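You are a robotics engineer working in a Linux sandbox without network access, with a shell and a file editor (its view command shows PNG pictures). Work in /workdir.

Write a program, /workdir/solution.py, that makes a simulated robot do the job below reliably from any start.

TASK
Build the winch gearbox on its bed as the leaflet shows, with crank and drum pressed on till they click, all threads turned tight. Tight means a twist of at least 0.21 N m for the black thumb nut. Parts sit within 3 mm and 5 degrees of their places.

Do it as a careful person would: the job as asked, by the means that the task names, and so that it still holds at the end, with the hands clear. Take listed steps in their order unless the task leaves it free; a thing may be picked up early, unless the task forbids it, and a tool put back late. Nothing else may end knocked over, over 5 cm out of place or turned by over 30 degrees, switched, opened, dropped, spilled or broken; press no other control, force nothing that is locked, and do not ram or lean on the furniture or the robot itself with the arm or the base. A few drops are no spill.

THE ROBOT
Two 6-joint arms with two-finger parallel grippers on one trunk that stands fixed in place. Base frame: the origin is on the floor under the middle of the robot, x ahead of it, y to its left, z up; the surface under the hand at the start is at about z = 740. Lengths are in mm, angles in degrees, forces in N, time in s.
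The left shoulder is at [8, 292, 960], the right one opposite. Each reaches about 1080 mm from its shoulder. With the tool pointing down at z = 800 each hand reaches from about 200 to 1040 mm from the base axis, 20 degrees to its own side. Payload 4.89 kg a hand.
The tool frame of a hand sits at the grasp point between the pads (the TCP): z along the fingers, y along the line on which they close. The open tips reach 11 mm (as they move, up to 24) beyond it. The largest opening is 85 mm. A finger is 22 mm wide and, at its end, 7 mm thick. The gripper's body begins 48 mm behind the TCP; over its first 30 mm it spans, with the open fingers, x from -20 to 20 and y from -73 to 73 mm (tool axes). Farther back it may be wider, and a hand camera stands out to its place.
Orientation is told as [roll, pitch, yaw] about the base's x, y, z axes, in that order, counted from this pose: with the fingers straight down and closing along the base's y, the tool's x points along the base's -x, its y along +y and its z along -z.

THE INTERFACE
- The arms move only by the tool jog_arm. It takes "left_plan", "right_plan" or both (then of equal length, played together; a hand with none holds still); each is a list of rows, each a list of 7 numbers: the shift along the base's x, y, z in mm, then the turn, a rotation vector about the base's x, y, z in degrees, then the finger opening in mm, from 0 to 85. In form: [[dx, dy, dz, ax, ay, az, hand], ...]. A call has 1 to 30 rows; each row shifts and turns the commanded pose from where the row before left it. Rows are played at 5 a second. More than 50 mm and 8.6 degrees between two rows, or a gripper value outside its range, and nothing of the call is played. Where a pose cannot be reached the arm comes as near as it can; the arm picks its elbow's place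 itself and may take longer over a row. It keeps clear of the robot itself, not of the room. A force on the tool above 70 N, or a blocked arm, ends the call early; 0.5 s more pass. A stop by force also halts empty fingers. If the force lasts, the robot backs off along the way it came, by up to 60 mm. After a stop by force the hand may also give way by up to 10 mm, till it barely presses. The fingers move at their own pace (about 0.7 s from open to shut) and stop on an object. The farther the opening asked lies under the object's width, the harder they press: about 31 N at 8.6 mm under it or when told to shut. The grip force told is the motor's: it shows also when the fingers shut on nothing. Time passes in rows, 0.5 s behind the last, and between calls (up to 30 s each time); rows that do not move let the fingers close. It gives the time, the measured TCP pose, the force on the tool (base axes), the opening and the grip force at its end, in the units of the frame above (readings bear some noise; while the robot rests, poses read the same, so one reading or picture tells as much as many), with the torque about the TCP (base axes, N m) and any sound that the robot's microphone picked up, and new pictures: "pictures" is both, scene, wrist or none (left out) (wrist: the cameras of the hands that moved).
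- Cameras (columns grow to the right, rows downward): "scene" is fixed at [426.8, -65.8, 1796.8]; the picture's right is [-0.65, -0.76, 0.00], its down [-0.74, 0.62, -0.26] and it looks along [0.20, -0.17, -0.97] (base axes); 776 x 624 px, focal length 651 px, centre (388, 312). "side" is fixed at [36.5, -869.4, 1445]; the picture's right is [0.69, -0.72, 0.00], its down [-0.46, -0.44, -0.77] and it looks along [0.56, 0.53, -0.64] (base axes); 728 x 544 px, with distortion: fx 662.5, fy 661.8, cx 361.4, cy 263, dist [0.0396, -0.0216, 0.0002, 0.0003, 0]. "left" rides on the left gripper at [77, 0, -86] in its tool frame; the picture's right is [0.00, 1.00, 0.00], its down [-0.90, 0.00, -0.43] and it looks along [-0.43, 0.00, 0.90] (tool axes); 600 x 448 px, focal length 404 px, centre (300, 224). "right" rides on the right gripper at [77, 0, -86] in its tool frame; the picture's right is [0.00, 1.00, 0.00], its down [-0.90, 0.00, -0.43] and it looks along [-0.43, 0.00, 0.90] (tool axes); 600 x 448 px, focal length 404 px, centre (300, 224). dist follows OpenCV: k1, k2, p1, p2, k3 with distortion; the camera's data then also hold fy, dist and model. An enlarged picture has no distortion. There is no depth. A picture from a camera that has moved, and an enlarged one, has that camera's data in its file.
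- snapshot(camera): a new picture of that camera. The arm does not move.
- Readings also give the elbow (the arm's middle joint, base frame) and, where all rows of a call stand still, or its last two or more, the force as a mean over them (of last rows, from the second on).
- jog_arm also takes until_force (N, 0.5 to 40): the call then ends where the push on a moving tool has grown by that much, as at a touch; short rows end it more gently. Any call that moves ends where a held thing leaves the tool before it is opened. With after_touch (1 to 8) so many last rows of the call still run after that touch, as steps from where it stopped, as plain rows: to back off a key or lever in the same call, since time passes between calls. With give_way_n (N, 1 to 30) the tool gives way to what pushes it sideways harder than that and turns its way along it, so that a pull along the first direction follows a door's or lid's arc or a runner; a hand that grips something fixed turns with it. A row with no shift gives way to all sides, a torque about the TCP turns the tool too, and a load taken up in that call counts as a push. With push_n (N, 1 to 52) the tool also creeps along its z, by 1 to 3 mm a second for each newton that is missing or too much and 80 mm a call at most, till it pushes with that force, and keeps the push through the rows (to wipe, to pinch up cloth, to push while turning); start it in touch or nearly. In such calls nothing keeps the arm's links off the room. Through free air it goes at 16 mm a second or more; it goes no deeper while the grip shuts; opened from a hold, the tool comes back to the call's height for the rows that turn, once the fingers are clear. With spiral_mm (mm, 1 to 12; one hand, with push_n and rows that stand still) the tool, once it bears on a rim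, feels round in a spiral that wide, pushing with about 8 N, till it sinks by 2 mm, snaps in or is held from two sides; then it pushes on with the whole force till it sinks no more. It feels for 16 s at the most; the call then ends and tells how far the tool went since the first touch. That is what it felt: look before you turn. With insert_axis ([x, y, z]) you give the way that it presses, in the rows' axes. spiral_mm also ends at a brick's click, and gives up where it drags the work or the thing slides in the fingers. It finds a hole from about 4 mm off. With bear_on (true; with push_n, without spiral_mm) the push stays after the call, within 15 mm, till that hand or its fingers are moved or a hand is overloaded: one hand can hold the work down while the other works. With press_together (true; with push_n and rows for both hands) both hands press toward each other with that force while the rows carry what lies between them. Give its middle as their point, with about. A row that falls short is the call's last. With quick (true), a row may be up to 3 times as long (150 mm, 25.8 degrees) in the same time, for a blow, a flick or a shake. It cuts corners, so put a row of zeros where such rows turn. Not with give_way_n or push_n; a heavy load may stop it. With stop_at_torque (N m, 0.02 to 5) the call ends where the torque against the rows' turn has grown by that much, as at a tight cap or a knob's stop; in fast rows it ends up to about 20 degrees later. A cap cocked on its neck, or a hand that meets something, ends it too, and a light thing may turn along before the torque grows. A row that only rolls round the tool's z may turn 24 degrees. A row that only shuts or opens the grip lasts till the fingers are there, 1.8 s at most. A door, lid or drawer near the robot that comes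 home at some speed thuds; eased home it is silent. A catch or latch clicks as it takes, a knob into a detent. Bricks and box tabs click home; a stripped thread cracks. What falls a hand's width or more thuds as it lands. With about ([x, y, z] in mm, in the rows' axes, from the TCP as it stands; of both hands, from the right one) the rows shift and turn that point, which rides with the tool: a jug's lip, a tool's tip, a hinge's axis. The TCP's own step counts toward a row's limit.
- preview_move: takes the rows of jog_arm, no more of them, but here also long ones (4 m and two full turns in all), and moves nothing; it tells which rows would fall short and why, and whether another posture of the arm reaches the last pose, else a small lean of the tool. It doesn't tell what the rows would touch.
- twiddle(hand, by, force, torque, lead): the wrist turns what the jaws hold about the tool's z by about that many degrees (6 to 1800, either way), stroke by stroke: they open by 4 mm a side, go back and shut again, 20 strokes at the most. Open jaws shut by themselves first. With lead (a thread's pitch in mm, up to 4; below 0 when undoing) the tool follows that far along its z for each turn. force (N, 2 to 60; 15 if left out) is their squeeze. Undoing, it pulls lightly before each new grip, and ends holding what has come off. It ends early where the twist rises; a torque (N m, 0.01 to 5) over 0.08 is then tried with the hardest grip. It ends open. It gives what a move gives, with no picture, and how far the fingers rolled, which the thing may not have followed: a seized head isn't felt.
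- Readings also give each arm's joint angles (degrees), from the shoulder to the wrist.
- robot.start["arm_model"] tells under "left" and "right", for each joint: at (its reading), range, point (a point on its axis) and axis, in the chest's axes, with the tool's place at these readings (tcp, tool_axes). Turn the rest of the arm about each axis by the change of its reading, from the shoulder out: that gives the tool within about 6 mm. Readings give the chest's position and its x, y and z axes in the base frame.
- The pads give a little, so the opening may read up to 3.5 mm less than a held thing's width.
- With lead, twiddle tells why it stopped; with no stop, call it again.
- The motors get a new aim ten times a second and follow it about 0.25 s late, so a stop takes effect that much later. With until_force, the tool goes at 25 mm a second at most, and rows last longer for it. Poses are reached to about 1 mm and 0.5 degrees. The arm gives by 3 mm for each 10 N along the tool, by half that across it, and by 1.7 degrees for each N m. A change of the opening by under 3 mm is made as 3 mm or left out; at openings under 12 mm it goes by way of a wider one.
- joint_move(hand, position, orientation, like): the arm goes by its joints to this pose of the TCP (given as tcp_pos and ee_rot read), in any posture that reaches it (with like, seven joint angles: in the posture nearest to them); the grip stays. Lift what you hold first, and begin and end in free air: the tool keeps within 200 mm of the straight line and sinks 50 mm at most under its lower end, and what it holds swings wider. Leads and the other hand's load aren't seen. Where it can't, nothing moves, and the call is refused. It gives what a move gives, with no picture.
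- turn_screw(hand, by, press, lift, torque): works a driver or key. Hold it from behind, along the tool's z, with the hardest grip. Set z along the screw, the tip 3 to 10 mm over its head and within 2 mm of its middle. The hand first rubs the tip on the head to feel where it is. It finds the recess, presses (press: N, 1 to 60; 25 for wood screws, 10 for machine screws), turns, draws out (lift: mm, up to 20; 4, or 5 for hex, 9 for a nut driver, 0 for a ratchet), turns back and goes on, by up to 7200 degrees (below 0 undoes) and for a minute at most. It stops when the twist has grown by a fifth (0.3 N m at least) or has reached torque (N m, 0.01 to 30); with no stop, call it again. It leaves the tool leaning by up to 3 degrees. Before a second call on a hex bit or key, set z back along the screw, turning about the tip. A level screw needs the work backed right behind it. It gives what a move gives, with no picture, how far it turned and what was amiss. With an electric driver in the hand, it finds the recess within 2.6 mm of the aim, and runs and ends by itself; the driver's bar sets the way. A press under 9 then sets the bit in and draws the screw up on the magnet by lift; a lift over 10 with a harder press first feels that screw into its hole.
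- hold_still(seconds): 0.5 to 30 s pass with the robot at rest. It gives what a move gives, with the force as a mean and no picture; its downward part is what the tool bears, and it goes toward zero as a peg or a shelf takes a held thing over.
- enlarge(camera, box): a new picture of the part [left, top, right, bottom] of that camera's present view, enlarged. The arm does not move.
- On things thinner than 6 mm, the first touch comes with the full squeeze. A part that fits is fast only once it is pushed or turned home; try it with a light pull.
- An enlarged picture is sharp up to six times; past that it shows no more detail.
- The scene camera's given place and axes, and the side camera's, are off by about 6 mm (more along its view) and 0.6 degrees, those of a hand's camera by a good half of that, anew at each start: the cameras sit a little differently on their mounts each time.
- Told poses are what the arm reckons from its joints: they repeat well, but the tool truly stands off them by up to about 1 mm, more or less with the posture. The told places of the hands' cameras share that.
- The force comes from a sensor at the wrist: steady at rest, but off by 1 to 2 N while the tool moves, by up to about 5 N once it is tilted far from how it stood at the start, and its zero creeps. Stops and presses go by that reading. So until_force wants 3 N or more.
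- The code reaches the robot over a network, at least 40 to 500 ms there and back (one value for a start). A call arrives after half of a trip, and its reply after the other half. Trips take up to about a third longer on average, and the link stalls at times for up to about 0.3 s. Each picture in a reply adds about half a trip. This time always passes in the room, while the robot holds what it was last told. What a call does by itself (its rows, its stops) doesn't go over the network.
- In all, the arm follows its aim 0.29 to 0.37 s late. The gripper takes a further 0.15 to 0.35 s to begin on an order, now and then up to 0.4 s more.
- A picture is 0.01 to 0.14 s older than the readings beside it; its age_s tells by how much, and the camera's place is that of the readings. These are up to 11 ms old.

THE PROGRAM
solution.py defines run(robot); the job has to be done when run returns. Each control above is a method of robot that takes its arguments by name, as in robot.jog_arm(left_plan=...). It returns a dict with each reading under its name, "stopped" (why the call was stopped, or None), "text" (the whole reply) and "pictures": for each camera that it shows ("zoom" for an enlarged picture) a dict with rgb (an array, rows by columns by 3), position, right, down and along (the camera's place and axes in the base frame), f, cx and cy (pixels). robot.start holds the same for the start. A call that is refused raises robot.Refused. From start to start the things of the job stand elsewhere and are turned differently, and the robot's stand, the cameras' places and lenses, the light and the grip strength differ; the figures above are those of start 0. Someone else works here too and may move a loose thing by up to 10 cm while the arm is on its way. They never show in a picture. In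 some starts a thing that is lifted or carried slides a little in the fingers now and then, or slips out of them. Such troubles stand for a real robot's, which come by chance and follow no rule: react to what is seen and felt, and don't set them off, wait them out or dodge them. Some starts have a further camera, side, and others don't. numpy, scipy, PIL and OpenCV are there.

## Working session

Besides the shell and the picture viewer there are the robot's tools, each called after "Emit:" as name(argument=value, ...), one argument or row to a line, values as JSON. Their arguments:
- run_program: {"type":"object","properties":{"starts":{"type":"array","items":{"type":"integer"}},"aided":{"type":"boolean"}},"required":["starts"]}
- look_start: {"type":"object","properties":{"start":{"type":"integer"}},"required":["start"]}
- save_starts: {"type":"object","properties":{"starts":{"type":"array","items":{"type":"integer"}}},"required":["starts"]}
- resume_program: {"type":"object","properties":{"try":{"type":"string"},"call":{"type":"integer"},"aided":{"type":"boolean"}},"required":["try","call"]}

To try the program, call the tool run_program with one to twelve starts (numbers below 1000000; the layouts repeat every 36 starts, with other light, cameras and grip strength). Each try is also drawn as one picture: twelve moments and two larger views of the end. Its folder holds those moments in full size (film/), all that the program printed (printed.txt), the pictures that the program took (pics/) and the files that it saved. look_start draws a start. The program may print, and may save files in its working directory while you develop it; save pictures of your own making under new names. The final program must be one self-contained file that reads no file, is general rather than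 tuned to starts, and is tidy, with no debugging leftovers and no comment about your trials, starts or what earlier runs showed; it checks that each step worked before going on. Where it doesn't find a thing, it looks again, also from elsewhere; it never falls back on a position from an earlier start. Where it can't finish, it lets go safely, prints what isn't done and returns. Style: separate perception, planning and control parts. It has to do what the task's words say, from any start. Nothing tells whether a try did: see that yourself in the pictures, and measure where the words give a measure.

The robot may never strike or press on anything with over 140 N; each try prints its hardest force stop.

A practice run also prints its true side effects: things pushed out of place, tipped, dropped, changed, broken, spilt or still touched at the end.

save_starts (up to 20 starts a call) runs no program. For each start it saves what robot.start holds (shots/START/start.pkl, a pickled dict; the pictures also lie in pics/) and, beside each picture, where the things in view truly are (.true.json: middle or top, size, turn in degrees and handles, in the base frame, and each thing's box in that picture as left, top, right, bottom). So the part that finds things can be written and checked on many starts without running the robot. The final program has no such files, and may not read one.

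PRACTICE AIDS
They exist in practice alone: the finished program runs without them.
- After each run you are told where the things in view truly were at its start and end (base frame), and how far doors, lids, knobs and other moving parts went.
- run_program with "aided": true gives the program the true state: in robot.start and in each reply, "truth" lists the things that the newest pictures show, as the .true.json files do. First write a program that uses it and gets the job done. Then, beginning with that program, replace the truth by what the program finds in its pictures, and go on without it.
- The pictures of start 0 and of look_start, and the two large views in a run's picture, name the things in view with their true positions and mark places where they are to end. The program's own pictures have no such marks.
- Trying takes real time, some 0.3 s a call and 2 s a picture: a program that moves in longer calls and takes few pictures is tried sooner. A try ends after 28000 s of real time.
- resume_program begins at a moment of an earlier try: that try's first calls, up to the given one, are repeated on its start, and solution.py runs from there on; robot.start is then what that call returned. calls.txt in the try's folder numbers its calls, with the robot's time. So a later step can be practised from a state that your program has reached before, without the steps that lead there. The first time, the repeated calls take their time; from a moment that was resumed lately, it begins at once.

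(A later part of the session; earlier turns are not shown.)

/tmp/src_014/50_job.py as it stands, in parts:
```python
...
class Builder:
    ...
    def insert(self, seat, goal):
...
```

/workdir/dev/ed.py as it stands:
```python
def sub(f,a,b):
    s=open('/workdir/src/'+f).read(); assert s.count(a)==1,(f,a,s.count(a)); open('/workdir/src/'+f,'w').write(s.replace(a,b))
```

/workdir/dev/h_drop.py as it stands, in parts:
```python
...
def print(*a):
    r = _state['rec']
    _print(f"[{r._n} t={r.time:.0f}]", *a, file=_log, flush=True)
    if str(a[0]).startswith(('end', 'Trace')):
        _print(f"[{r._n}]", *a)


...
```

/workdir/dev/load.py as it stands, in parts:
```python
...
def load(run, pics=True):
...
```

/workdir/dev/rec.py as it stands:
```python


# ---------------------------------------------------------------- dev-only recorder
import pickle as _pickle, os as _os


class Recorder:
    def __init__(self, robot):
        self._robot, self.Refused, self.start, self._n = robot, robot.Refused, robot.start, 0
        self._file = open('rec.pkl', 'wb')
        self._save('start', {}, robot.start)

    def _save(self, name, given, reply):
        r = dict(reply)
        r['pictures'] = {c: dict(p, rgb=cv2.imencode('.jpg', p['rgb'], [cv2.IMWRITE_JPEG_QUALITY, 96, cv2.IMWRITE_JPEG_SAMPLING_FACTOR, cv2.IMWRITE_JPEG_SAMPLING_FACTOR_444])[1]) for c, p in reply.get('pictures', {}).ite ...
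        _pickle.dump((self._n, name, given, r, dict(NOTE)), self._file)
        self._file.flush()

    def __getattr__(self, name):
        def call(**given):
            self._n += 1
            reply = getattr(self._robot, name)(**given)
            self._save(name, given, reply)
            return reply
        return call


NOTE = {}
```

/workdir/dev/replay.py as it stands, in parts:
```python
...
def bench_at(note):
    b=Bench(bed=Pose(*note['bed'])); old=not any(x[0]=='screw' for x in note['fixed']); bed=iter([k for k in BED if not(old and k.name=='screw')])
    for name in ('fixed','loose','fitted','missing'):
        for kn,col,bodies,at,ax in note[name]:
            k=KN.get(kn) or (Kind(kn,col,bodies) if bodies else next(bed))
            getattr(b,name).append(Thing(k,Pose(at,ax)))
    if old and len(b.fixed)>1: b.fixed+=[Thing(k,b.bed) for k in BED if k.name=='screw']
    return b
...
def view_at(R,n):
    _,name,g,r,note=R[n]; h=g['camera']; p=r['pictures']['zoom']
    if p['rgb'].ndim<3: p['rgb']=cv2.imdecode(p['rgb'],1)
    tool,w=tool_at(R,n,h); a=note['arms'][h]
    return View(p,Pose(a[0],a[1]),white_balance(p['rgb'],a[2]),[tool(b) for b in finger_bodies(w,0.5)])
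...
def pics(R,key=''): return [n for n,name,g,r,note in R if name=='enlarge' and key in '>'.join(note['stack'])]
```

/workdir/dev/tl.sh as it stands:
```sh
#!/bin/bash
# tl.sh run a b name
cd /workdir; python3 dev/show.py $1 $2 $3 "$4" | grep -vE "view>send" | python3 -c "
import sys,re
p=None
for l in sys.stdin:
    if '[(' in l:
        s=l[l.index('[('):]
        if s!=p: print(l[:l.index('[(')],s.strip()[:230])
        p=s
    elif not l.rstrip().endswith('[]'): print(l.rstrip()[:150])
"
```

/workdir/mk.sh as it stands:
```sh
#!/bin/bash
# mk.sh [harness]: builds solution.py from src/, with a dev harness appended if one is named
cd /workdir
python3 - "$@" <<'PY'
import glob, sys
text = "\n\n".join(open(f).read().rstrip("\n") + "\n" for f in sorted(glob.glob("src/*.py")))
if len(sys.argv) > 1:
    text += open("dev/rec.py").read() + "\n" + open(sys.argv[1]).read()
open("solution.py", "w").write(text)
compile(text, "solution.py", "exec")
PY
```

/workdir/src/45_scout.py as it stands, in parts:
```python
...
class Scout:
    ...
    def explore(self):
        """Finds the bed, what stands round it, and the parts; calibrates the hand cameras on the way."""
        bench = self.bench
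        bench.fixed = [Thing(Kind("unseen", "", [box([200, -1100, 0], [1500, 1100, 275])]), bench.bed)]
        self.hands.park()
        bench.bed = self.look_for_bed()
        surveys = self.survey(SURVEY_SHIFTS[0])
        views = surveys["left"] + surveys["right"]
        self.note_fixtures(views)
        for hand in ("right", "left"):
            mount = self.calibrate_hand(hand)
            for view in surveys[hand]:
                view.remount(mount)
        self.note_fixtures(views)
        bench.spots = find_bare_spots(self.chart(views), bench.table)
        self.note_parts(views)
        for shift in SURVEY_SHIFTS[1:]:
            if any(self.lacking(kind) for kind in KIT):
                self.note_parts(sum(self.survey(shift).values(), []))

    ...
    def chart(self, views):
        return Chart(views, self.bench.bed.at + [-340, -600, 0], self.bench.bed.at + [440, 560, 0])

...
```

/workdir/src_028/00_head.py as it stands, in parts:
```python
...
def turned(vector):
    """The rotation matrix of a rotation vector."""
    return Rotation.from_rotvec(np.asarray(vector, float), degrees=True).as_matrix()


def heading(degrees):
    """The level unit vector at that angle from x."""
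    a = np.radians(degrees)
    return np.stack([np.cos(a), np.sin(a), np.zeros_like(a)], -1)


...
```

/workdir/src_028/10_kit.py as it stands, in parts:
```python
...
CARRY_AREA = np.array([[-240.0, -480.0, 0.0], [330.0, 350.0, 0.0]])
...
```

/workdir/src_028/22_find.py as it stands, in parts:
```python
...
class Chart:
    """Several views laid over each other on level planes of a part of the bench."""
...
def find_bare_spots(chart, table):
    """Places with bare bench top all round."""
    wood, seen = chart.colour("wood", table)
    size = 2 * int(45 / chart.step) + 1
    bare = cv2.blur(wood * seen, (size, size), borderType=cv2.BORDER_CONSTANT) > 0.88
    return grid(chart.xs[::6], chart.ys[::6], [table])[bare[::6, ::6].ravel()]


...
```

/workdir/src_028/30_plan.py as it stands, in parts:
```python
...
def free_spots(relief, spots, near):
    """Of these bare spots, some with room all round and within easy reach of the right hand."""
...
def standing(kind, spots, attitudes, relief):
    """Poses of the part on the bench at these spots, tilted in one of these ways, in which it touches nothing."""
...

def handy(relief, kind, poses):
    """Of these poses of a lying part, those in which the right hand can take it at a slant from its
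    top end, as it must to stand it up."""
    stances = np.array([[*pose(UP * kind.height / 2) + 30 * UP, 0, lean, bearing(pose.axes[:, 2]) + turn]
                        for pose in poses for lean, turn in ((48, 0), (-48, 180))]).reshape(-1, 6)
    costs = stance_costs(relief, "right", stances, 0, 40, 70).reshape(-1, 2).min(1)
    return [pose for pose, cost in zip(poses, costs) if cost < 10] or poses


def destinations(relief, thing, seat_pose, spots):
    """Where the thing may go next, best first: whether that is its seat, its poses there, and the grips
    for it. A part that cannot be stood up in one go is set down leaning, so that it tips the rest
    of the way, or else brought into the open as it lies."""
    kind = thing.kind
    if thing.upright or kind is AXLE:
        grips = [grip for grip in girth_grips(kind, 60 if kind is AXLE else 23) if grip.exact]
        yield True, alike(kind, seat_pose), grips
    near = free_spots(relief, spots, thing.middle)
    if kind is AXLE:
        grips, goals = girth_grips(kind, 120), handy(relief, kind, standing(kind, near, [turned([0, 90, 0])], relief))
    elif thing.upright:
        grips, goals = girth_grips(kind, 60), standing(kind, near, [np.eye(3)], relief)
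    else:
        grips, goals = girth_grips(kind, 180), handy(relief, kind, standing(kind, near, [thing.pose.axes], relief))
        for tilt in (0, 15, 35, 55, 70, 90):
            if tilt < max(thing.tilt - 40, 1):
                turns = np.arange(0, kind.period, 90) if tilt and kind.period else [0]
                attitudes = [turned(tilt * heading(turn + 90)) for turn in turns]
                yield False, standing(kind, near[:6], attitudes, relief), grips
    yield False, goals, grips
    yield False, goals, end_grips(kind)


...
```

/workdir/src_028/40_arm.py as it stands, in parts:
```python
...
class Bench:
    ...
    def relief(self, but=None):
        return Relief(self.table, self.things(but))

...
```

```bash
cd /workdir; dev/tl.sh 028_start67 600 757 "hand crank" | grep -v "travel>jog\|pick>jog" | cut -c1-200 | head -60; cd dev; python3 - <<'EOF'
import sys; sys.path.insert(0,'/workdir/dev')
from load import *
import numpy as np
for n,name,given,r,note in load('028_start67',False):
    if n in (530,538,552,560,574,582):
        for k in ('loose','missing'):
            for t in note[k]:
                if t[0]=='crank': print(n,k,t[3].round(0),'x',t[4][:,0].round(2),'z',t[4][:,2].round(2))
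EOF
```

```text
600 r pick>grip>jog_arm 1r[0 0 0 0 0 0]0  -> 568.2 -16.1 763.9 | 9 61 117 w 23.9 F -2 -3 -0
603 r place>lower>feel>jog_arm 6r[-1 1 -18 -0 0 0]0 until_=8.0 -> 580.3 -44.4 770.4 | 0 -35 120 w 23.9 F -1 0 2 row 6: touch; the commanded pose now l
604 r ace>release>grip>jog_arm 1r[0 0 0 0 0 0]34  -> 580.2 -44.4 770.4 | 0 -35 120 w 34.0 F -1 0 1
605 r release>back_off>jog_arm 7r[22 -37 61 0 0 0]34  -> 601.6 -81.5 831.5 | 0 -35 120 w 34.0 F -1 1 0
607 plan>find>view>look  [([551.0, 6.0, 752.0], 123.0, 151)]
621 r pick>feel>jog_arm 13r[19 -29 -19 -0 0 -0]46 until_=8.0 -> 549.4 8.0 763.0 | -9 61 114 w 46.0 F -2 -2 -1
622 r pick>grip>jog_arm 1r[0 0 0 0 0 0]0  -> 549.4 8.0 763.0 | -9 61 114 w 23.9 F -2 -2 -1
625 r place>lower>feel>jog_arm 6r[-1 -1 -20 -0 0 0]0 until_=8.0 -> 567.5 -19.6 770.7 | -0 -35 120 w 23.9 F -1 1 2 row 6: touch; the commanded pose now
626 r ace>release>grip>jog_arm 1r[0 0 0 0 0 0]34  -> 567.5 -19.6 770.7 | 0 -35 120 w 33.6 F -1 1 1
627 r release>back_off>jog_arm 7r[22 -37 62 0 0 0]34  -> 589.2 -56.0 831.9 | 0 -35 120 w 33.6 F -1 1 0
629 plan>find>view>look  [([535.0, 20.0, 752.0], 150.0, 151)]
643 r pick>feel>jog_arm 13r[29 -19 -19 -0 0 -0]46 until_=8.0 -> 532.1 19.9 763.4 | 9 61 157 w 46.4 F -2 -2 -1
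644 r pick>grip>jog_arm 1r[0 0 0 0 0 0]0  -> 531.9 19.9 763.4 | 9 61 157 w 23.9 F -2 -3 -1
647 r place>lower>feel>jog_arm 6r[1 -0 -19 -0 0 -0]0 until_=8.0 -> 559.3 8.0 770.6 | 0 -35 150 w 23.9 F -1 0 2 row 6: touch; the commanded pose now li
648 r ace>release>grip>jog_arm 1r[0 0 0 0 0 0]34  -> 559.3 8.0 770.6 | 0 -35 150 w 33.6 F -1 0 2
649 r release>back_off>jog_arm 7r[37 -21 61 0 0 0]34  -> 596.2 -13.9 831.5 | 0 -35 150 w 33.6 F -1 0 1
651 plan>find>view>look  [([513.0, 44.0, 752.0], 134.0, 151)]
665 r pick>feel>jog_arm 13r[24 -26 -19 0 -0 -0]46 until_=8.0 -> 511.6 46.0 764.0 | 9 61 143 w 46.4 F -2 -2 -1
666 r pick>grip>jog_arm 1r[0 0 0 0 0 0]0  -> 511.6 46.0 764.0 | 9 61 144 w 23.9 F -2 -2 -1
669 r place>lower>feel>jog_arm 6r[1 0 -19 0 -0 0]0 until_=8.0 -> 536.2 31.3 770.3 | -0 -35 150 w 23.9 F -2 1 2 row 6: touch; the commanded pose now li
670 r ace>release>grip>jog_arm 1r[0 0 0 0 0 0]34  -> 536.2 31.3 770.2 | -0 -35 150 w 33.6 F -2 0 2
671 r release>back_off>jog_arm 7r[37 -21 62 0 0 0]34  -> 573.3 9.7 832.4 | -0 -35 150 w 33.6 F -2 1 1
673 plan>find>view>look  [([490.0, 65.0, 752.0], 137.0, 151)]
686 r pick>feel>jog_arm 13r[16 -18 -31 -0 0 -0]46 until_=8.0 -> 492.0 66.3 774.2 | -5 -39 -39 w 46.4 F -1 -2 -1
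687 r pick>grip>jog_arm 1r[0 0 0 0 0 0]0  -> 491.9 66.3 774.3 | -5 -39 -39 w 23.9 F -1 -2 -0
690 r place>lower>feel>jog_arm 6r[0 1 -18 0 -0 0]0 until_=8.0 -> 520.7 38.1 767.0 | 1 57 -30 w 23.9 F -2 2 3 row 6: touch; the commanded pose now lies
691 r ace>release>grip>jog_arm 1r[0 0 0 0 0 0]34  -> 520.7 38.1 767.0 | 1 57 -30 w 34.0 F -2 1 2
692 r release>back_off>jog_arm 7r[55 -32 40 0 0 0]34  -> 574.8 6.4 807.0 | 1 57 -30 w 34.0 F -2 2 1  thud
694 plan>find>view>look  [([484.0, 67.0, 22.0], 88.0, 90)]
530 loose [ 664. -113.  764.] x [-0.49  0.73  0.48] z [-0.2   0.44 -0.88]
538 missing [ 615. -115.  749.] x [ 0.29 -0.5   0.82] z [-0.41  0.71  0.57]
552 loose [597. -84. 764.] x [-0.57  0.67  0.48] z [-0.24  0.42 -0.88]
560 missing [603. -91. 749.] x [ 0.29 -0.5   0.82] z [-0.41  0.71  0.57]
574 loose [588. -59. 764.] x [-0.29  0.83  0.48] z [-0.24  0.42 -0.88]
582 missing [591. -67. 749.] x [ 0.29 -0.5   0.82] z [-0.41  0.71  0.57]
```

```bash
cd /workdir/dev; cat mkres.py | head -40; cat replay.py | head -60; cat load.py; grep -n "spots" *.py | head
```

```text
"""mkres.py RUN:CALL ... [steps=N]  -> dev/h_res.py, a harness that resumes with the bench as it was known at that call"""
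from replay import *
import base64, zlib
states={}; steps=1
for a in sys.argv[1:]:
    if a.startswith('steps='): steps=int(a[6:]); continue
    run,n=a.split(':'); n=int(n); R=load(run,False)
    assert R[n][1]!='enlarge',a
    note=dict(R[n+1][4]); lens={}
    for h in('left','right'):
        p=dict(R[0][3]['pictures'][h]); p['rgb']=None; lens[h]=p
    start={k:v for k,v in R[0][3].items() if k.endswith(('tcp_pos','ee_rot'))}
    b=bench_at(R[70][4]); spots=grid(b.bed.at[0]+np.arange(-300,300,12),b.bed.at[1]+np.arange(-450,330,12),[b.table])
    states[round(R[n][3]['time_s'],1),round(R[n][3]['right_tcp_pos'][0])]=(a,note,lens,start)
    print(a,R[n][3]['time_s'],note['stack'],note['to_do'],note['held'])
blob=base64.b64encode(zlib.compress(pickle.dumps(states))).decode()
src=open('h_main.py').read()
src+=f'''

import base64 as _b64, zlib as _zlib
_STATES = _pickle.loads(_zlib.decompress(_b64.b64decode("{blob}")))
_STEPS = {steps}
''' + '''

class _Resumed:
    def __init__(self, rec, lens, start):
        self.rec, self.Refused = rec, rec.Refused
        self.start = dict(rec.start, **start, pictures={h: dict(p, rgb=np.zeros((448, 600, 3), np.uint8)) for h, p in lens.items()})

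    def __getattr__(self, name):
        return getattr(self.rec, name)


def run(robot):
    rec = _state['rec'] = _Rec(robot)
    name, note, lens, start = _STATES[min(_STATES, key=lambda k: abs(k[0] - robot.start['time_s']) / 20 + abs(k[1] - robot.start['right_tcp_pos'][0]))]
    print(name)
    builder = Builder(_Resumed(rec, lens, start))
    b, bed = builder.bench, iter(BED)
    KN = {k.name: k for k in list(KIT) + [RACK, REST, LEAFLET]}
from layouts import *
KN={k.name:k for k in list(KIT)+[RACK,REST,LEAFLET]}
def bench_at(note):
    b=Bench(bed=Pose(*note['bed'])); old=not any(x[0]=='screw' for x in note['fixed']); bed=iter([k for k in BED if not(old and k.name=='screw')])
    for name in ('fixed','loose','fitted','missing'):
        for kn,col,bodies,at,ax in note[name]:
            k=KN.get(kn) or (Kind(kn,col,bodies) if bodies else next(bed))
            getattr(b,name).append(Thing(k,Pose(at,ax)))
    if old and len(b.fixed)>1: b.fixed+=[Thing(k,b.bed) for k in BED if k.name=='screw']
    return b
def reading_before(R,n):
    while R[n][1]=='enlarge': n-=1
    return R[n][3]
def tool_at(R,n,h):
    r=reading_before(R,n); return tool_pose(np.append(r[h+'_tcp_pos'],r[h+'_ee_rot'])), r[h+'_width']
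def view_at(R,n):
    _,name,g,r,note=R[n]; h=g['camera']; p=r['pictures']['zoom']
    if p['rgb'].ndim<3: p['rgb']=cv2.imdecode(p['rgb'],1)
    tool,w=tool_at(R,n,h); a=note['arms'][h]
    return View(p,Pose(a[0],a[1]),white_balance(p['rgb'],a[2]),[tool(b) for b in finger_bodies(w,0.5)])
def draw(v,things=(),rings=True,text='',size=None):
    im=v.picture['rgb'].copy()
    for t,col in things:
        if t.kind.rings and rings:
            for p in v.project(Rings(t.kind.rings,t.pose).placed(np.zeros((1,4)),0)[0]): cv2.circle(im,(int(p[0]*16),int(p[1]*16)),14,col,-1,cv2.LINE_AA,4)
        else:
            for cnt in cv2.findContours(v.outline(t.bodies()),cv2.RETR_LIST,cv2.CHAIN_APPROX_NONE)[0]: cv2.polylines(im,[cnt],True,col,1)
    if size: im=cv2.resize(im,None,fx=size/im.shape[1],fy=size/im.shape[1],interpolation=cv2.INTER_AREA)
    cv2.putText(im,text,(4,16),0,0.55,(255,255,0),2)
    return im
def truth_at(R,n,kind=None):
    return [t for t in R[n][3].get('truth') or [] if kind is None or K.get(t['name']) is kind]
def pics(R,key=''): return [n for n,name,g,r,note in R if name=='enlarge' and key in '>'.join(note['stack'])]
import pickle, cv2, glob, sys, numpy as np
np.set_printoptions(precision=2, suppress=True, linewidth=170)
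def core():
    ns = {'__name__': 'core'}
    import types
    m = types.ModuleType('core'); sys.modules['core'] = m
    for f in sorted(glob.glob('/workdir/src/*.py')):
        exec(compile(open(f).read(), f, 'exec'), m.__dict__)
    return m
def load(run, pics=True):
    f = open((glob.glob(f'/workdir/runs/{run}/rec.pkl') or glob.glob(f'/workdir/runs/{run}*/rec.pkl'))[0], 'rb'); out = []
    while True:
        try: x = pickle.load(f)
        except Exception: break
        if pics:
            for p in x[3]['pictures'].values(): p['rgb'] = cv2.imdecode(p['rgb'], 1)
        while len(out) < x[0]: out.append((len(out), 'refused') + out[-1][2:])
        out.append(x)
    return out
def sheet(ims, cols, name='/workdir/dev/t.png', scale=1.0):
    ims = [cv2.resize(i, None, fx=scale, fy=scale, interpolation=cv2.INTER_AREA) for i in ims]
    h = max(i.shape[0] for i in ims); w = max(i.shape[1] for i in ims)
    ims = [np.pad(i, ((0, h - i.shape[0]), (0, w - i.shape[1]), (0, 0))) for i in ims]
    while len(ims) % cols: ims.append(ims[0] * 0)
    cv2.imwrite(name, np.vstack([np.hstack(ims[i:i + cols]) for i in range(0, len(ims), cols)])[..., ::-1])
h_res.py:88:    b.spots = grid(b.bed.at[0] + np.arange(-220, 300, 12), b.bed.at[1] + np.arange(-450, 330, 12), [b.table])
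mkres.py:13:    b=bench_at(R[70][4]); spots=grid(b.bed.at[0]+np.arange(-300,300,12),b.bed.at[1]+np.arange(-450,330,12),[b.table])
mkres.py:45:    b.spots = grid(b.bed.at[0] + np.arange(-220, 300, 12), b.bed.at[1] + np.arange(-450, 330, 12), [b.table])
t_cplan.py:6:    spots=grid(b.bed.at[0]+np.arange(-300,400,12),b.bed.at[1]+np.arange(-500,400,12),[b.table])
t_cplan.py:7:    t0=time.process_time(); T=plan_transfer(b.relief(),t,seat.pose(b.bed,seat.rest),spots,0,[]); dt=time.process_time()-t0
t_fallen.py:34:        t0=time.process_time(); tr=plan_transfer(b.relief(t),t,seat.pose(b.bed,seat.rest),b.spots,0,[]); tmax=max(tmax,time.process_time()-t0)
t_moved.py:17:        tr=plan_transfer(b.relief(t),t,seat.pose(b.bed,seat.rest),b.spots,0,[])
t_plan.py:20:    b.spots=grid(bed.at[0]+np.arange(-290,180,12),bed.at[1]+np.arange(-550,330,12),[740])
t_plan.py:31:                tr=plan_transfer(b.relief(thing),thing,seat.pose(b.bed,seat.rest),b.spots,now['right'][YAW],[])
```

```bash
cd /workdir/dev; cat > t_spots.py <<'EOF'
from replay import *
import os
for run in sorted(os.path.basename(p) for p in glob.glob('/workdir/runs/028*')+glob.glob('/workdir/runs/020*')):
    f=open(f'/workdir/runs/{run}/rec.pkl','rb'); R=[]
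    while len(R)<75: R.append(pickle.load(f))
    ns=[n for n in pics(R,'survey') if n<45][:9]
    note=R[-1][4]
    for n in ns: R[n][4]['arms']={h:(note['arms'][h][0],note['arms'][h][1],*R[n][4]['arms'][h][2:]) for h in('left','right')}
    views=[view_at(R,n) for n in ns]; b=bench_at(note); rel=b.relief()
    old=find_bare_spots(Chart(views,b.bed.at+[-340,-600,0],b.bed.at+[440,560,0]),b.table)
    new=find_bare_spots(Chart(views,*(b.bed.at+CARRY_AREA)),b.table)
    ins=old[((old>b.bed.at+CARRY_AREA[0])&(old<b.bed.at+CARRY_AREA[1]))[:,:2].all(1)]
    print(run,b.bed.at[:2].round(0),len(ns),'x min',(old-b.bed.at).min(0)[:2].round(0),(new-b.bed.at).min(0)[:2].round(0),[len(free_spots(rel,s,b.bed.at)) for s in(old,ins,new)])
EOF
python3 t_spots.py
```

```text
020_start1072 [ 632. -249.] 9 x min [-292. -564.] [-204. -444.] [25, 25, 25]
020_start1073 [ 732. -250.] 9 x min [-292. -564.] [-204. -444.] [25, 25, 25]
020_start1074 [ 832. -250.] 9 x min [-292. -564.] [-204. -444.] [25, 25, 25]
020_start1075 [ 783. -250.] 9 x min [-292. -564.] [-204. -444.] [25, 25, 25]
020_start1076 [ 783. -250.] 9 x min [-292. -564.] [-204. -444.] [25, 25, 25]
020_start1077 [ 732. -300.] 9 x min [-292. -564.] [-204. -444.] [25, 25, 25]
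020_start1078 [ 783. -251.] 9 x min [-292. -564.] [-204. -444.] [25, 25, 25]
020_start1079 [ 733. -300.] 9 x min [-292. -564.] [-204. -444.] [25, 25, 25]
020_start1080 [ 631. -350.] 9 x min [-292. -564.] [-204. -444.] [25, 25, 25]
020_start1081 [ 632. -251.] 9 x min [-292. -564.] [-204. -444.] [25, 25, 25]
020_start1082 [ 781. -300.] 9 x min [-292. -564.] [-204. -444.] [25, 25, 25]
020_start1083 [ 533. -249.] 9 x min [-292. -564.] [-204. -444.] [25, 25, 25]
028_start35 [ 732. -301.] 9 x min [-292. -564.] [-204. -444.] [25, 25, 25]
028_start60 [ 532. -249.] 9 x min [-292. -564.] [-204. -444.] [25, 25, 25]
028_start61 [ 781. -349.] 9 x min [-292. -564.] [-204. -444.] [25, 25, 25]
028_start62 [ 732. -250.] 9 x min [-292. -564.] [-204. -444.] [25, 25, 25]
028_start63 [ 731. -250.] 9 x min [-292. -564.] [-204. -444.] [25, 25, 25]
028_start64 [ 632. -249.] 9 x min [-292. -564.] [-204. -444.] [25, 25, 25]
028_start65 [ 731. -250.] 9 x min [-292. -564.] [-204. -444.] [25, 25, 25]
028_start66 [ 831. -249.] 9 x min [-292. -564.] [-204. -444.] [25, 25, 25]
028_start67 [ 783. -251.] 9 x min [-292. -564.] [-204. -444.] [25, 25, 25]
028_start68 [ 782. -249.] 9 x min [-292. -564.] [-204. -444.] [25, 25, 25]
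028_start69 [ 733. -302.] 9 x min [-292. -564.] [-204. -444.] [25, 25, 25]
028_start70 [ 781. -250.] 9 x min [-292. -564.] [-204. -444.] [25, 25, 25]
```

```bash
cd /workdir/dev; cat > /tmp/e4.py <<'EOF'
import sys; sys.path.insert(0,'/workdir/dev')
from ed import sub
sub('45_scout.py','''find_bare_spots(self.chart(views), bench.table)''','''find_bare_spots(Chart(views, *(bench.bed.at + CARRY_AREA)), bench.table)''')
sub('30_plan.py','''                turns = np.arange(0, kind.period, 90) if tilt and kind.period else [0]
                attitudes = [turned(tilt * heading(turn + 90)) for turn in turns]
                yield False, standing(kind, near[:6], attitudes, relief), grips
''','''                yield False, standing(kind, near[:6], leanings(kind, tilt), relief), grips
''')
sub('30_plan.py','''def handy(relief''','''def leanings(kind, tilt):
    """The ways in which the part can lean by that much. With its arm up the crank would tip on to its head."""
    turns = np.arange(0, kind.period, 90) if tilt and kind.period else [0]
    return [axes for axes in (turned(tilt * heading(turn + 90)) for turn in turns) if axes[2, 0] < 0.6]


def handy(relief''')
EOF
python3 /tmp/e4.py; sed -i 's/np.arange(-220, 300, 12), b.bed.at\[1\] + np.arange(-450, 330, 12)/np.arange(-204, 290, 12), b.bed.at[1] + np.arange(-444, 310, 12)/' mkres.py; python3 mkres.py 028_start67:508 steps=1; cd ..; ./mk.sh dev/h_res.py; sed -n 505,512p runs/028_start67/calls.txt | cut -c1-120
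```

```text
028_start67:508 1530.7 ['build', 'fit', 'check_seat', 'height_on_pin', 'look'] 1 None
505 1522.9 s jog_arm
506 1527.5 s jog_arm
507 1529.1 s jog_arm
508 1530.7 s jog_arm
509 1530.9 s enlarge
510 1536.0 s jog_arm
511 1536.2 s enlarge
512 1541.0 s jog_arm
```

Emit:
resume_program(
  try="028_start67",
  call=508,
  aided=true,
)

```text
start 67: the program ran to its end; ended at 1786 s after 84 calls; force stops 0; side effects: none; picture: runs/029_start67/film.png
truly, at the start (base frame, mm): steel axle middle [743.0, 16.0, 775.0], turned -89.0 degrees; steel axle middle [743.0, -14.0, 775.0], turned -89.0 degrees; steel axle middle [744.0, -44.0, 775.0], turned -89.0 degrees; steel axle middle [745.0, -74.0, 775.0], turned -89.0 degrees; short spacer middle [593.0, -503.0, 745.0], turned -126.0 degrees; long spacer middle [755.0, -450.0, 750.0], turned -116.0 degrees; crank pinion middle [635.0, 19.0, 767.0], turned 168.0 degrees; double gear middle [837.0, -82.0, 749.0], turned 134.0 degrees; double gear middle [593.0, -181.0, 749.0], turned 94.0 degrees; drum gear middle [978.0, -24.0, 757.0], turned -176.0 degrees; bearing bridge middle [892.0, -299.0, 756.0], turned -89.0 degrees; black thumb nut middle [971.0, -123.0, 747.0], turned -160.0 degrees; black thumb nut middle [655.0, -261.0, 747.0], turned -160.0 degrees; hand crank middle [655.0, -324.0, 760.0], turned 96.0 degrees; string drum middle [810.0, -508.0, 754.0], turned -147.0 degrees; red thumb nut middle [867.0, 310.0, 855.0], turned -90.0 degrees
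truly, at the end (base frame, mm): steel axle middle [782.0, -307.0, 782.0], turned -87.0 degrees; steel axle middle [782.0, -269.0, 782.0], turned -86.0 degrees; steel axle middle [782.0, -231.0, 782.0], turned -87.0 degrees; steel axle middle [782.0, -193.0, 782.0], turned -89.0 degrees; short spacer middle [782.0, -269.0, 775.0], turned -135.0 degrees; long spacer middle [782.0, -307.0, 780.0], turned -115.0 degrees; crank pinion middle [782.0, -193.0, 797.0], turned 156.0 degrees; double gear middle [783.0, -268.0, 789.0], turned 35.0 degrees; double gear middle [782.0, -231.0, 779.0], turned 130.0 degrees; drum gear middle [783.0, -307.0, 807.0], turned -47.0 degrees; bearing bridge middle [783.0, -250.0, 805.0], turned -90.0 degrees; black thumb nut middle [782.0, -358.0, 816.0], turned 177.0 degrees; black thumb nut middle [782.0, -142.0, 816.0], turned -173.0 degrees; hand crank middle [783.0, -203.0, 831.0], turned -90.0 degrees; string drum middle [783.0, -307.0, 825.0], turned -138.0 degrees; bridge rest middle [892.0, -299.0, 746.0], turned -89.0 degrees
[0] 028_start67:508
[10] crank: it is not on its seat
[84] end, 0 to do
```

```bash
cd /workdir; dev/tl.sh 029_start67 1 90 "hand crank" | grep -v "travel>jog\|pick>jog" | cut -c1-170 | head -50; cd dev; python3 t_rec.py 028 2>&1 | head -22
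```

```text
1 _seat>height_on_pin>look  [([654.0, -96.0, 752.0], 123.0, 151)]
23 r pick>send>travel 24r[-19 -65 -31 7 -25 139]46  -> 635.7 -167.6 834.6 | 33 -26 8 w 46.4 F -2 0 -0
24 r pick 5r[9 20 -26 -0 0 0]46  -> 644.2 -147.3 808.5 | 32 -26 8 w 46.4 F -2 0 -0
25 r pick>feel 13r[12 23 -31 0 0 0]46 until_=8.0 -> 655.6 -125.2 777.4 | 32 -25 8 w 46.4 F -2 -0 -0
26 r pick>grip 1r[0 0 0 0 0 0]0  -> 655.6 -125.2 777.5 | 32 -25 8 w 23.5 F -2 -0 0
27 r place>lower>travel 18r[-15 -3 25 -36 33 16]0  -> 640.2 -128.2 802.4 | 6 17 26 w 23.5 F -1 -1 0
28 r place>lower>travel 18r[-15 -3 -25 -40 23 33]0  -> 625.9 -130.5 777.5 | -19 59 44 w 23.5 F -1 -2 0
29 r place>lower>feel 6r[-0 -1 -19 -0 -0 -0]0 until_=8.0 -> 625.6 -130.8 763.7 | -20 59 43 w 23.5 F -2 -2 1 row 6: touch; the commanded pose now lies 
30 r place>release>grip 1r[0 0 0 0 0 0]34  -> 625.8 -130.9 764.2 | -20 59 43 w 33.6 F -1 -2 3
31 r place>release>back_off 7r[27 60 37 0 0 0]34  -> 652.4 -71.2 800.5 | -20 59 43 w 33.6 F -1 -2 -0
33 plan>find>view>look  [([599.0, -155.0, 750.0], 147.0, 90)]
44 r pick>send>travel 17r[-70 -77 -64 65 -38 -1]32  -> 537.2 -231.9 801.1 | -0 60 -121 w 32.3 F -2 0 -0
45 r pick 5r[16 26 -18 0 -0 0]32  -> 553.3 -206.1 783.6 | -0 60 -120 w 32.3 F -2 0 -1
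46 r pick>feel 13r[17 30 -20 0 -0 -0]32 until_=8.0 -> 570.7 -176.3 764.3 | -0 60 -121 w 32.3 F -2 -0 -0
47 r pick>grip 1r[0 0 0 0 0 0]0  -> 570.7 -176.5 764.4 | -0 60 -120 w 10.1 F -2 -0 0
48 r place>lower>travel 17r[17 0 49 -39 25 -5]0  -> 587.0 -176.6 813.8 | 0 14 -126 w 10.1 F -1 -1 -1
49 r place>lower>travel 16r[16 0 -8 -34 26 -5]0  -> 602.4 -176.9 804.7 | 0 -30 -130 w 10.1 F -1 -2 0
50 r place>lower>feel 6r[1 0 -19 0 0 0]0 until_=8.0 -> 603.1 -175.6 792.9 | 0 -30 -130 w 10.1 F -1 -2 1 row 6: touch; the commanded pose now lies on t
51 r place>release>grip 1r[0 0 0 0 0 0]20  -> 603.1 -175.7 792.9 | 0 -30 -130 w 19.5 F -1 -2 0
52 r place>release>back_off 7r[24 29 65 0 0 0]20  -> 626.7 -147.3 857.5 | -0 -30 -130 w 19.5 F -1 -2 -0
54 plan>find>view>look  [([605.0, -197.0, 760.0], 151.0, 0)]
65 r pick>send>travel 16r[5 0 -14 13 4 90]46  -> 614.3 -202.8 851.5 | -0 -0 -30 w 46.4 F -1 -1 -0
67 r pick 5r[0 0 -35 0 0 1]46  -> 614.6 -202.9 816.8 | -0 -0 -29 w 46.4 F -0 -1 0
68 r pick>feel 13r[-0 0 -40 0 0 0]46 until_=8.0 -> 614.8 -202.8 776.0 | -0 0 -29 w 46.4 F -0 -1 0
69 r pick>grip 1r[0 0 0 0 0 0]0  -> 614.8 -202.8 776.0 | -0 0 -29 w 23.9 F -0 -1 -0
70 r place>lower>travel 24r[43 6 18 0 0 76]0  -> 658.2 -197.2 794.1 | 0 0 46 w 23.9 F -1 -1 -0
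71 r place>lower>travel 23r[125 3 81 0 0 43]0  -> 783.5 -193.9 875.5 | -0 0 90 w 23.9 F -1 -1 -1
72 r place>lower>feel 10r[-1 0 -33 0 0 0]0 until_=8.0 -> 782.9 -192.7 858.5 | -0 0 90 w 23.9 F -1 -1 1 row 8: touch; the commanded pose now lies on th
73 r place>lower>press 8r[0 0 0 0 0 0]0 push_n=10 -> 782.6 -192.9 858.3 | -0 0 90 w 23.9 F -2 0 9
74 r place>lower>feel 5r[0 0 -15 -0 0 0]0 until_=8.0 -> 782.5 -193.2 857.6 | 0 0 90 w 23.9 F -1 -1 -1 row 3: touch; the commanded pose now lies on the
75 r place>lower>press 5r[0 0 0 0 0 0]0 push_n=10 spiral=5 -> 782.4 -191.3 847.1 | 0 1 90 w 23.9 F -2 -2 0 row 5: it sank and bears again, or is held 
76 r place>lower>feel 1r[0 0 -4 1 -0 -0]0 until_=8.0 -> 782.7 -192.0 847.0 | 0 1 90 w 23.9 F -1 -1 0 row 1: touch; the commanded pose now lies on the 
77 r place>release>grip 1r[0 0 0 0 0 0]34  -> 783.0 -190.8 847.0 | 0 1 90 w 34.4 F -1 -2 -0
78 r place>release>back_off 7r[0 2 75 0 0 0]34  -> 782.5 -189.8 921.6 | 0 1 90 w 34.4 F -1 -1 -1
79 _seat>height_on_pin>look  [([782.0, -203.0, 831.0], -90.0, 0)]
82 r press_home>send>travel 8r[-21 7 -42 4 12 0]0  -> 782.3 -193.3 878.5 | 0 0 -20 w 0.0 F -1 -1 0
83 r press_home>feel 8r[0 -0 -26 -0 0 0]0 until_=8.0 -> 782.3 -193.4 856.2 | 0 0 -19 w 0.0 F -1 -2 1 row 8: touch; the commanded pose now lies on the 
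84 r press_home>back_off 7r[0 0 75 0 0 0]0  -> 782.2 -193.7 931.2 | 0 0 -19 w 0.0 F -1 -1 -0
== 028_start35
 159 double gear  from[-228, 95, 18] true([-239, 147, 9], 0) est[([-238, 147, 9], 0)] -> DONEx1
 207 bridge       from[1, 0, 98] true([-1, -1, 84], 31) est[([1, -1, 83], 32)] -> notseat DONEx1
 268 thumb nut    from[-64, -92, 38] true([-18, -94, 7], 0) est[([-17, -94, 7], 0)] -> DONEx1
 310 thumb nut    from[130, 77, 64] true([113, 130, 7], 180) est[([115, 130, 7], 180)] -> DONEx1
 396 drum         from[94, -87, 62] true([68, -69, 14], 0) est[([69, -69, 14], 0)] -> DONEx1
 433 crank        from[84, -96, 25] true([119, -80, 17], 39) est[([110, -90, 16], 35)] -> DONEx1
== 028_start60
 115 short spacer from[-10, 75, 33] true([-17, 76, 5], 0) est[([-18, 76, 5], 68)] -> empty metx2 DONEx1
 257 long spacer  from[164, -102, 18] true([207, -129, 7], 90) est[([206, -129, 8], 90)] -> DONEx1
 323 double gear  from[-36, -42, 95] true([-50, -76, 9], 0) est[([-52, -75, 9], 0)] -> DONEx1
 355 double gear  from[-24, -68, 52] true([-40, -74, 9], 0) est[([-41, -74, 9], 0)] -> DONEx1
 388 drum gear    from[22, 34, 82] true([2, 74, 23], 13) est[([2, 73, 22], 15)] -> DONEx1
 442 bridge       from[-6, 44, 92] true([-17, 74, 4], 0) est[([-18, 74, 4], 0)] -> notseat DONEx1
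 507 thumb nut    from[108, -1, 96] true([79, -174, 7], 180) est[([78, -173, 7], 180)] -> notseat DONEx1
 617 crank        from[186, -92, 18] true([254, -88, 17], 39) est[([239, -90, 16], 35)] -> DONEx1
== 028_start61
 88 axle         from[-146, -199, 18] true([-229, -98, 35], 0) est[([-175, -256, 4], 90)] -> gone DONEx1
 144 axle         from[39, -42, 31] true([105, -101, 4], 90) est[([57, -103, 4], 90)] -> metx3 DONEx1
 243 short spacer from[74, 77, 34] true([96, 107, 5], 0) est[([95, 106, 5], 0)] -> DONEx1
 276 long spacer  from[87, -75, 44] true([94, -91, 10], 0) est[([93, -91, 10], 0)] -> DONEx1
 317 crank pinion from[-122, -27, 95] true([-182, -27, 27], 0) est[([-183, -28, 27], 0)] -> DONEx1
```

```bash
cd /workdir; python3 dev/show.py 029_start67 72 84 | grep -i "snap\|click" | cut -c1-60,150-300; sed -i 's/^SEED, FIRSTS, CHANCE = .*/SEED, FIRSTS, CHANCE = 4, [0, 0, 4, 6, 10, 11], 0.8/' dev/h_drop.py; ./mk.sh dev/h_drop.py; rm -rf src_028; cp -r src src_030
```

```text
74 r place>lower>feel 5r[0 0 -15 -0 0 0]0 until_=8.0 -> 782.e row's line, as far al snap
```

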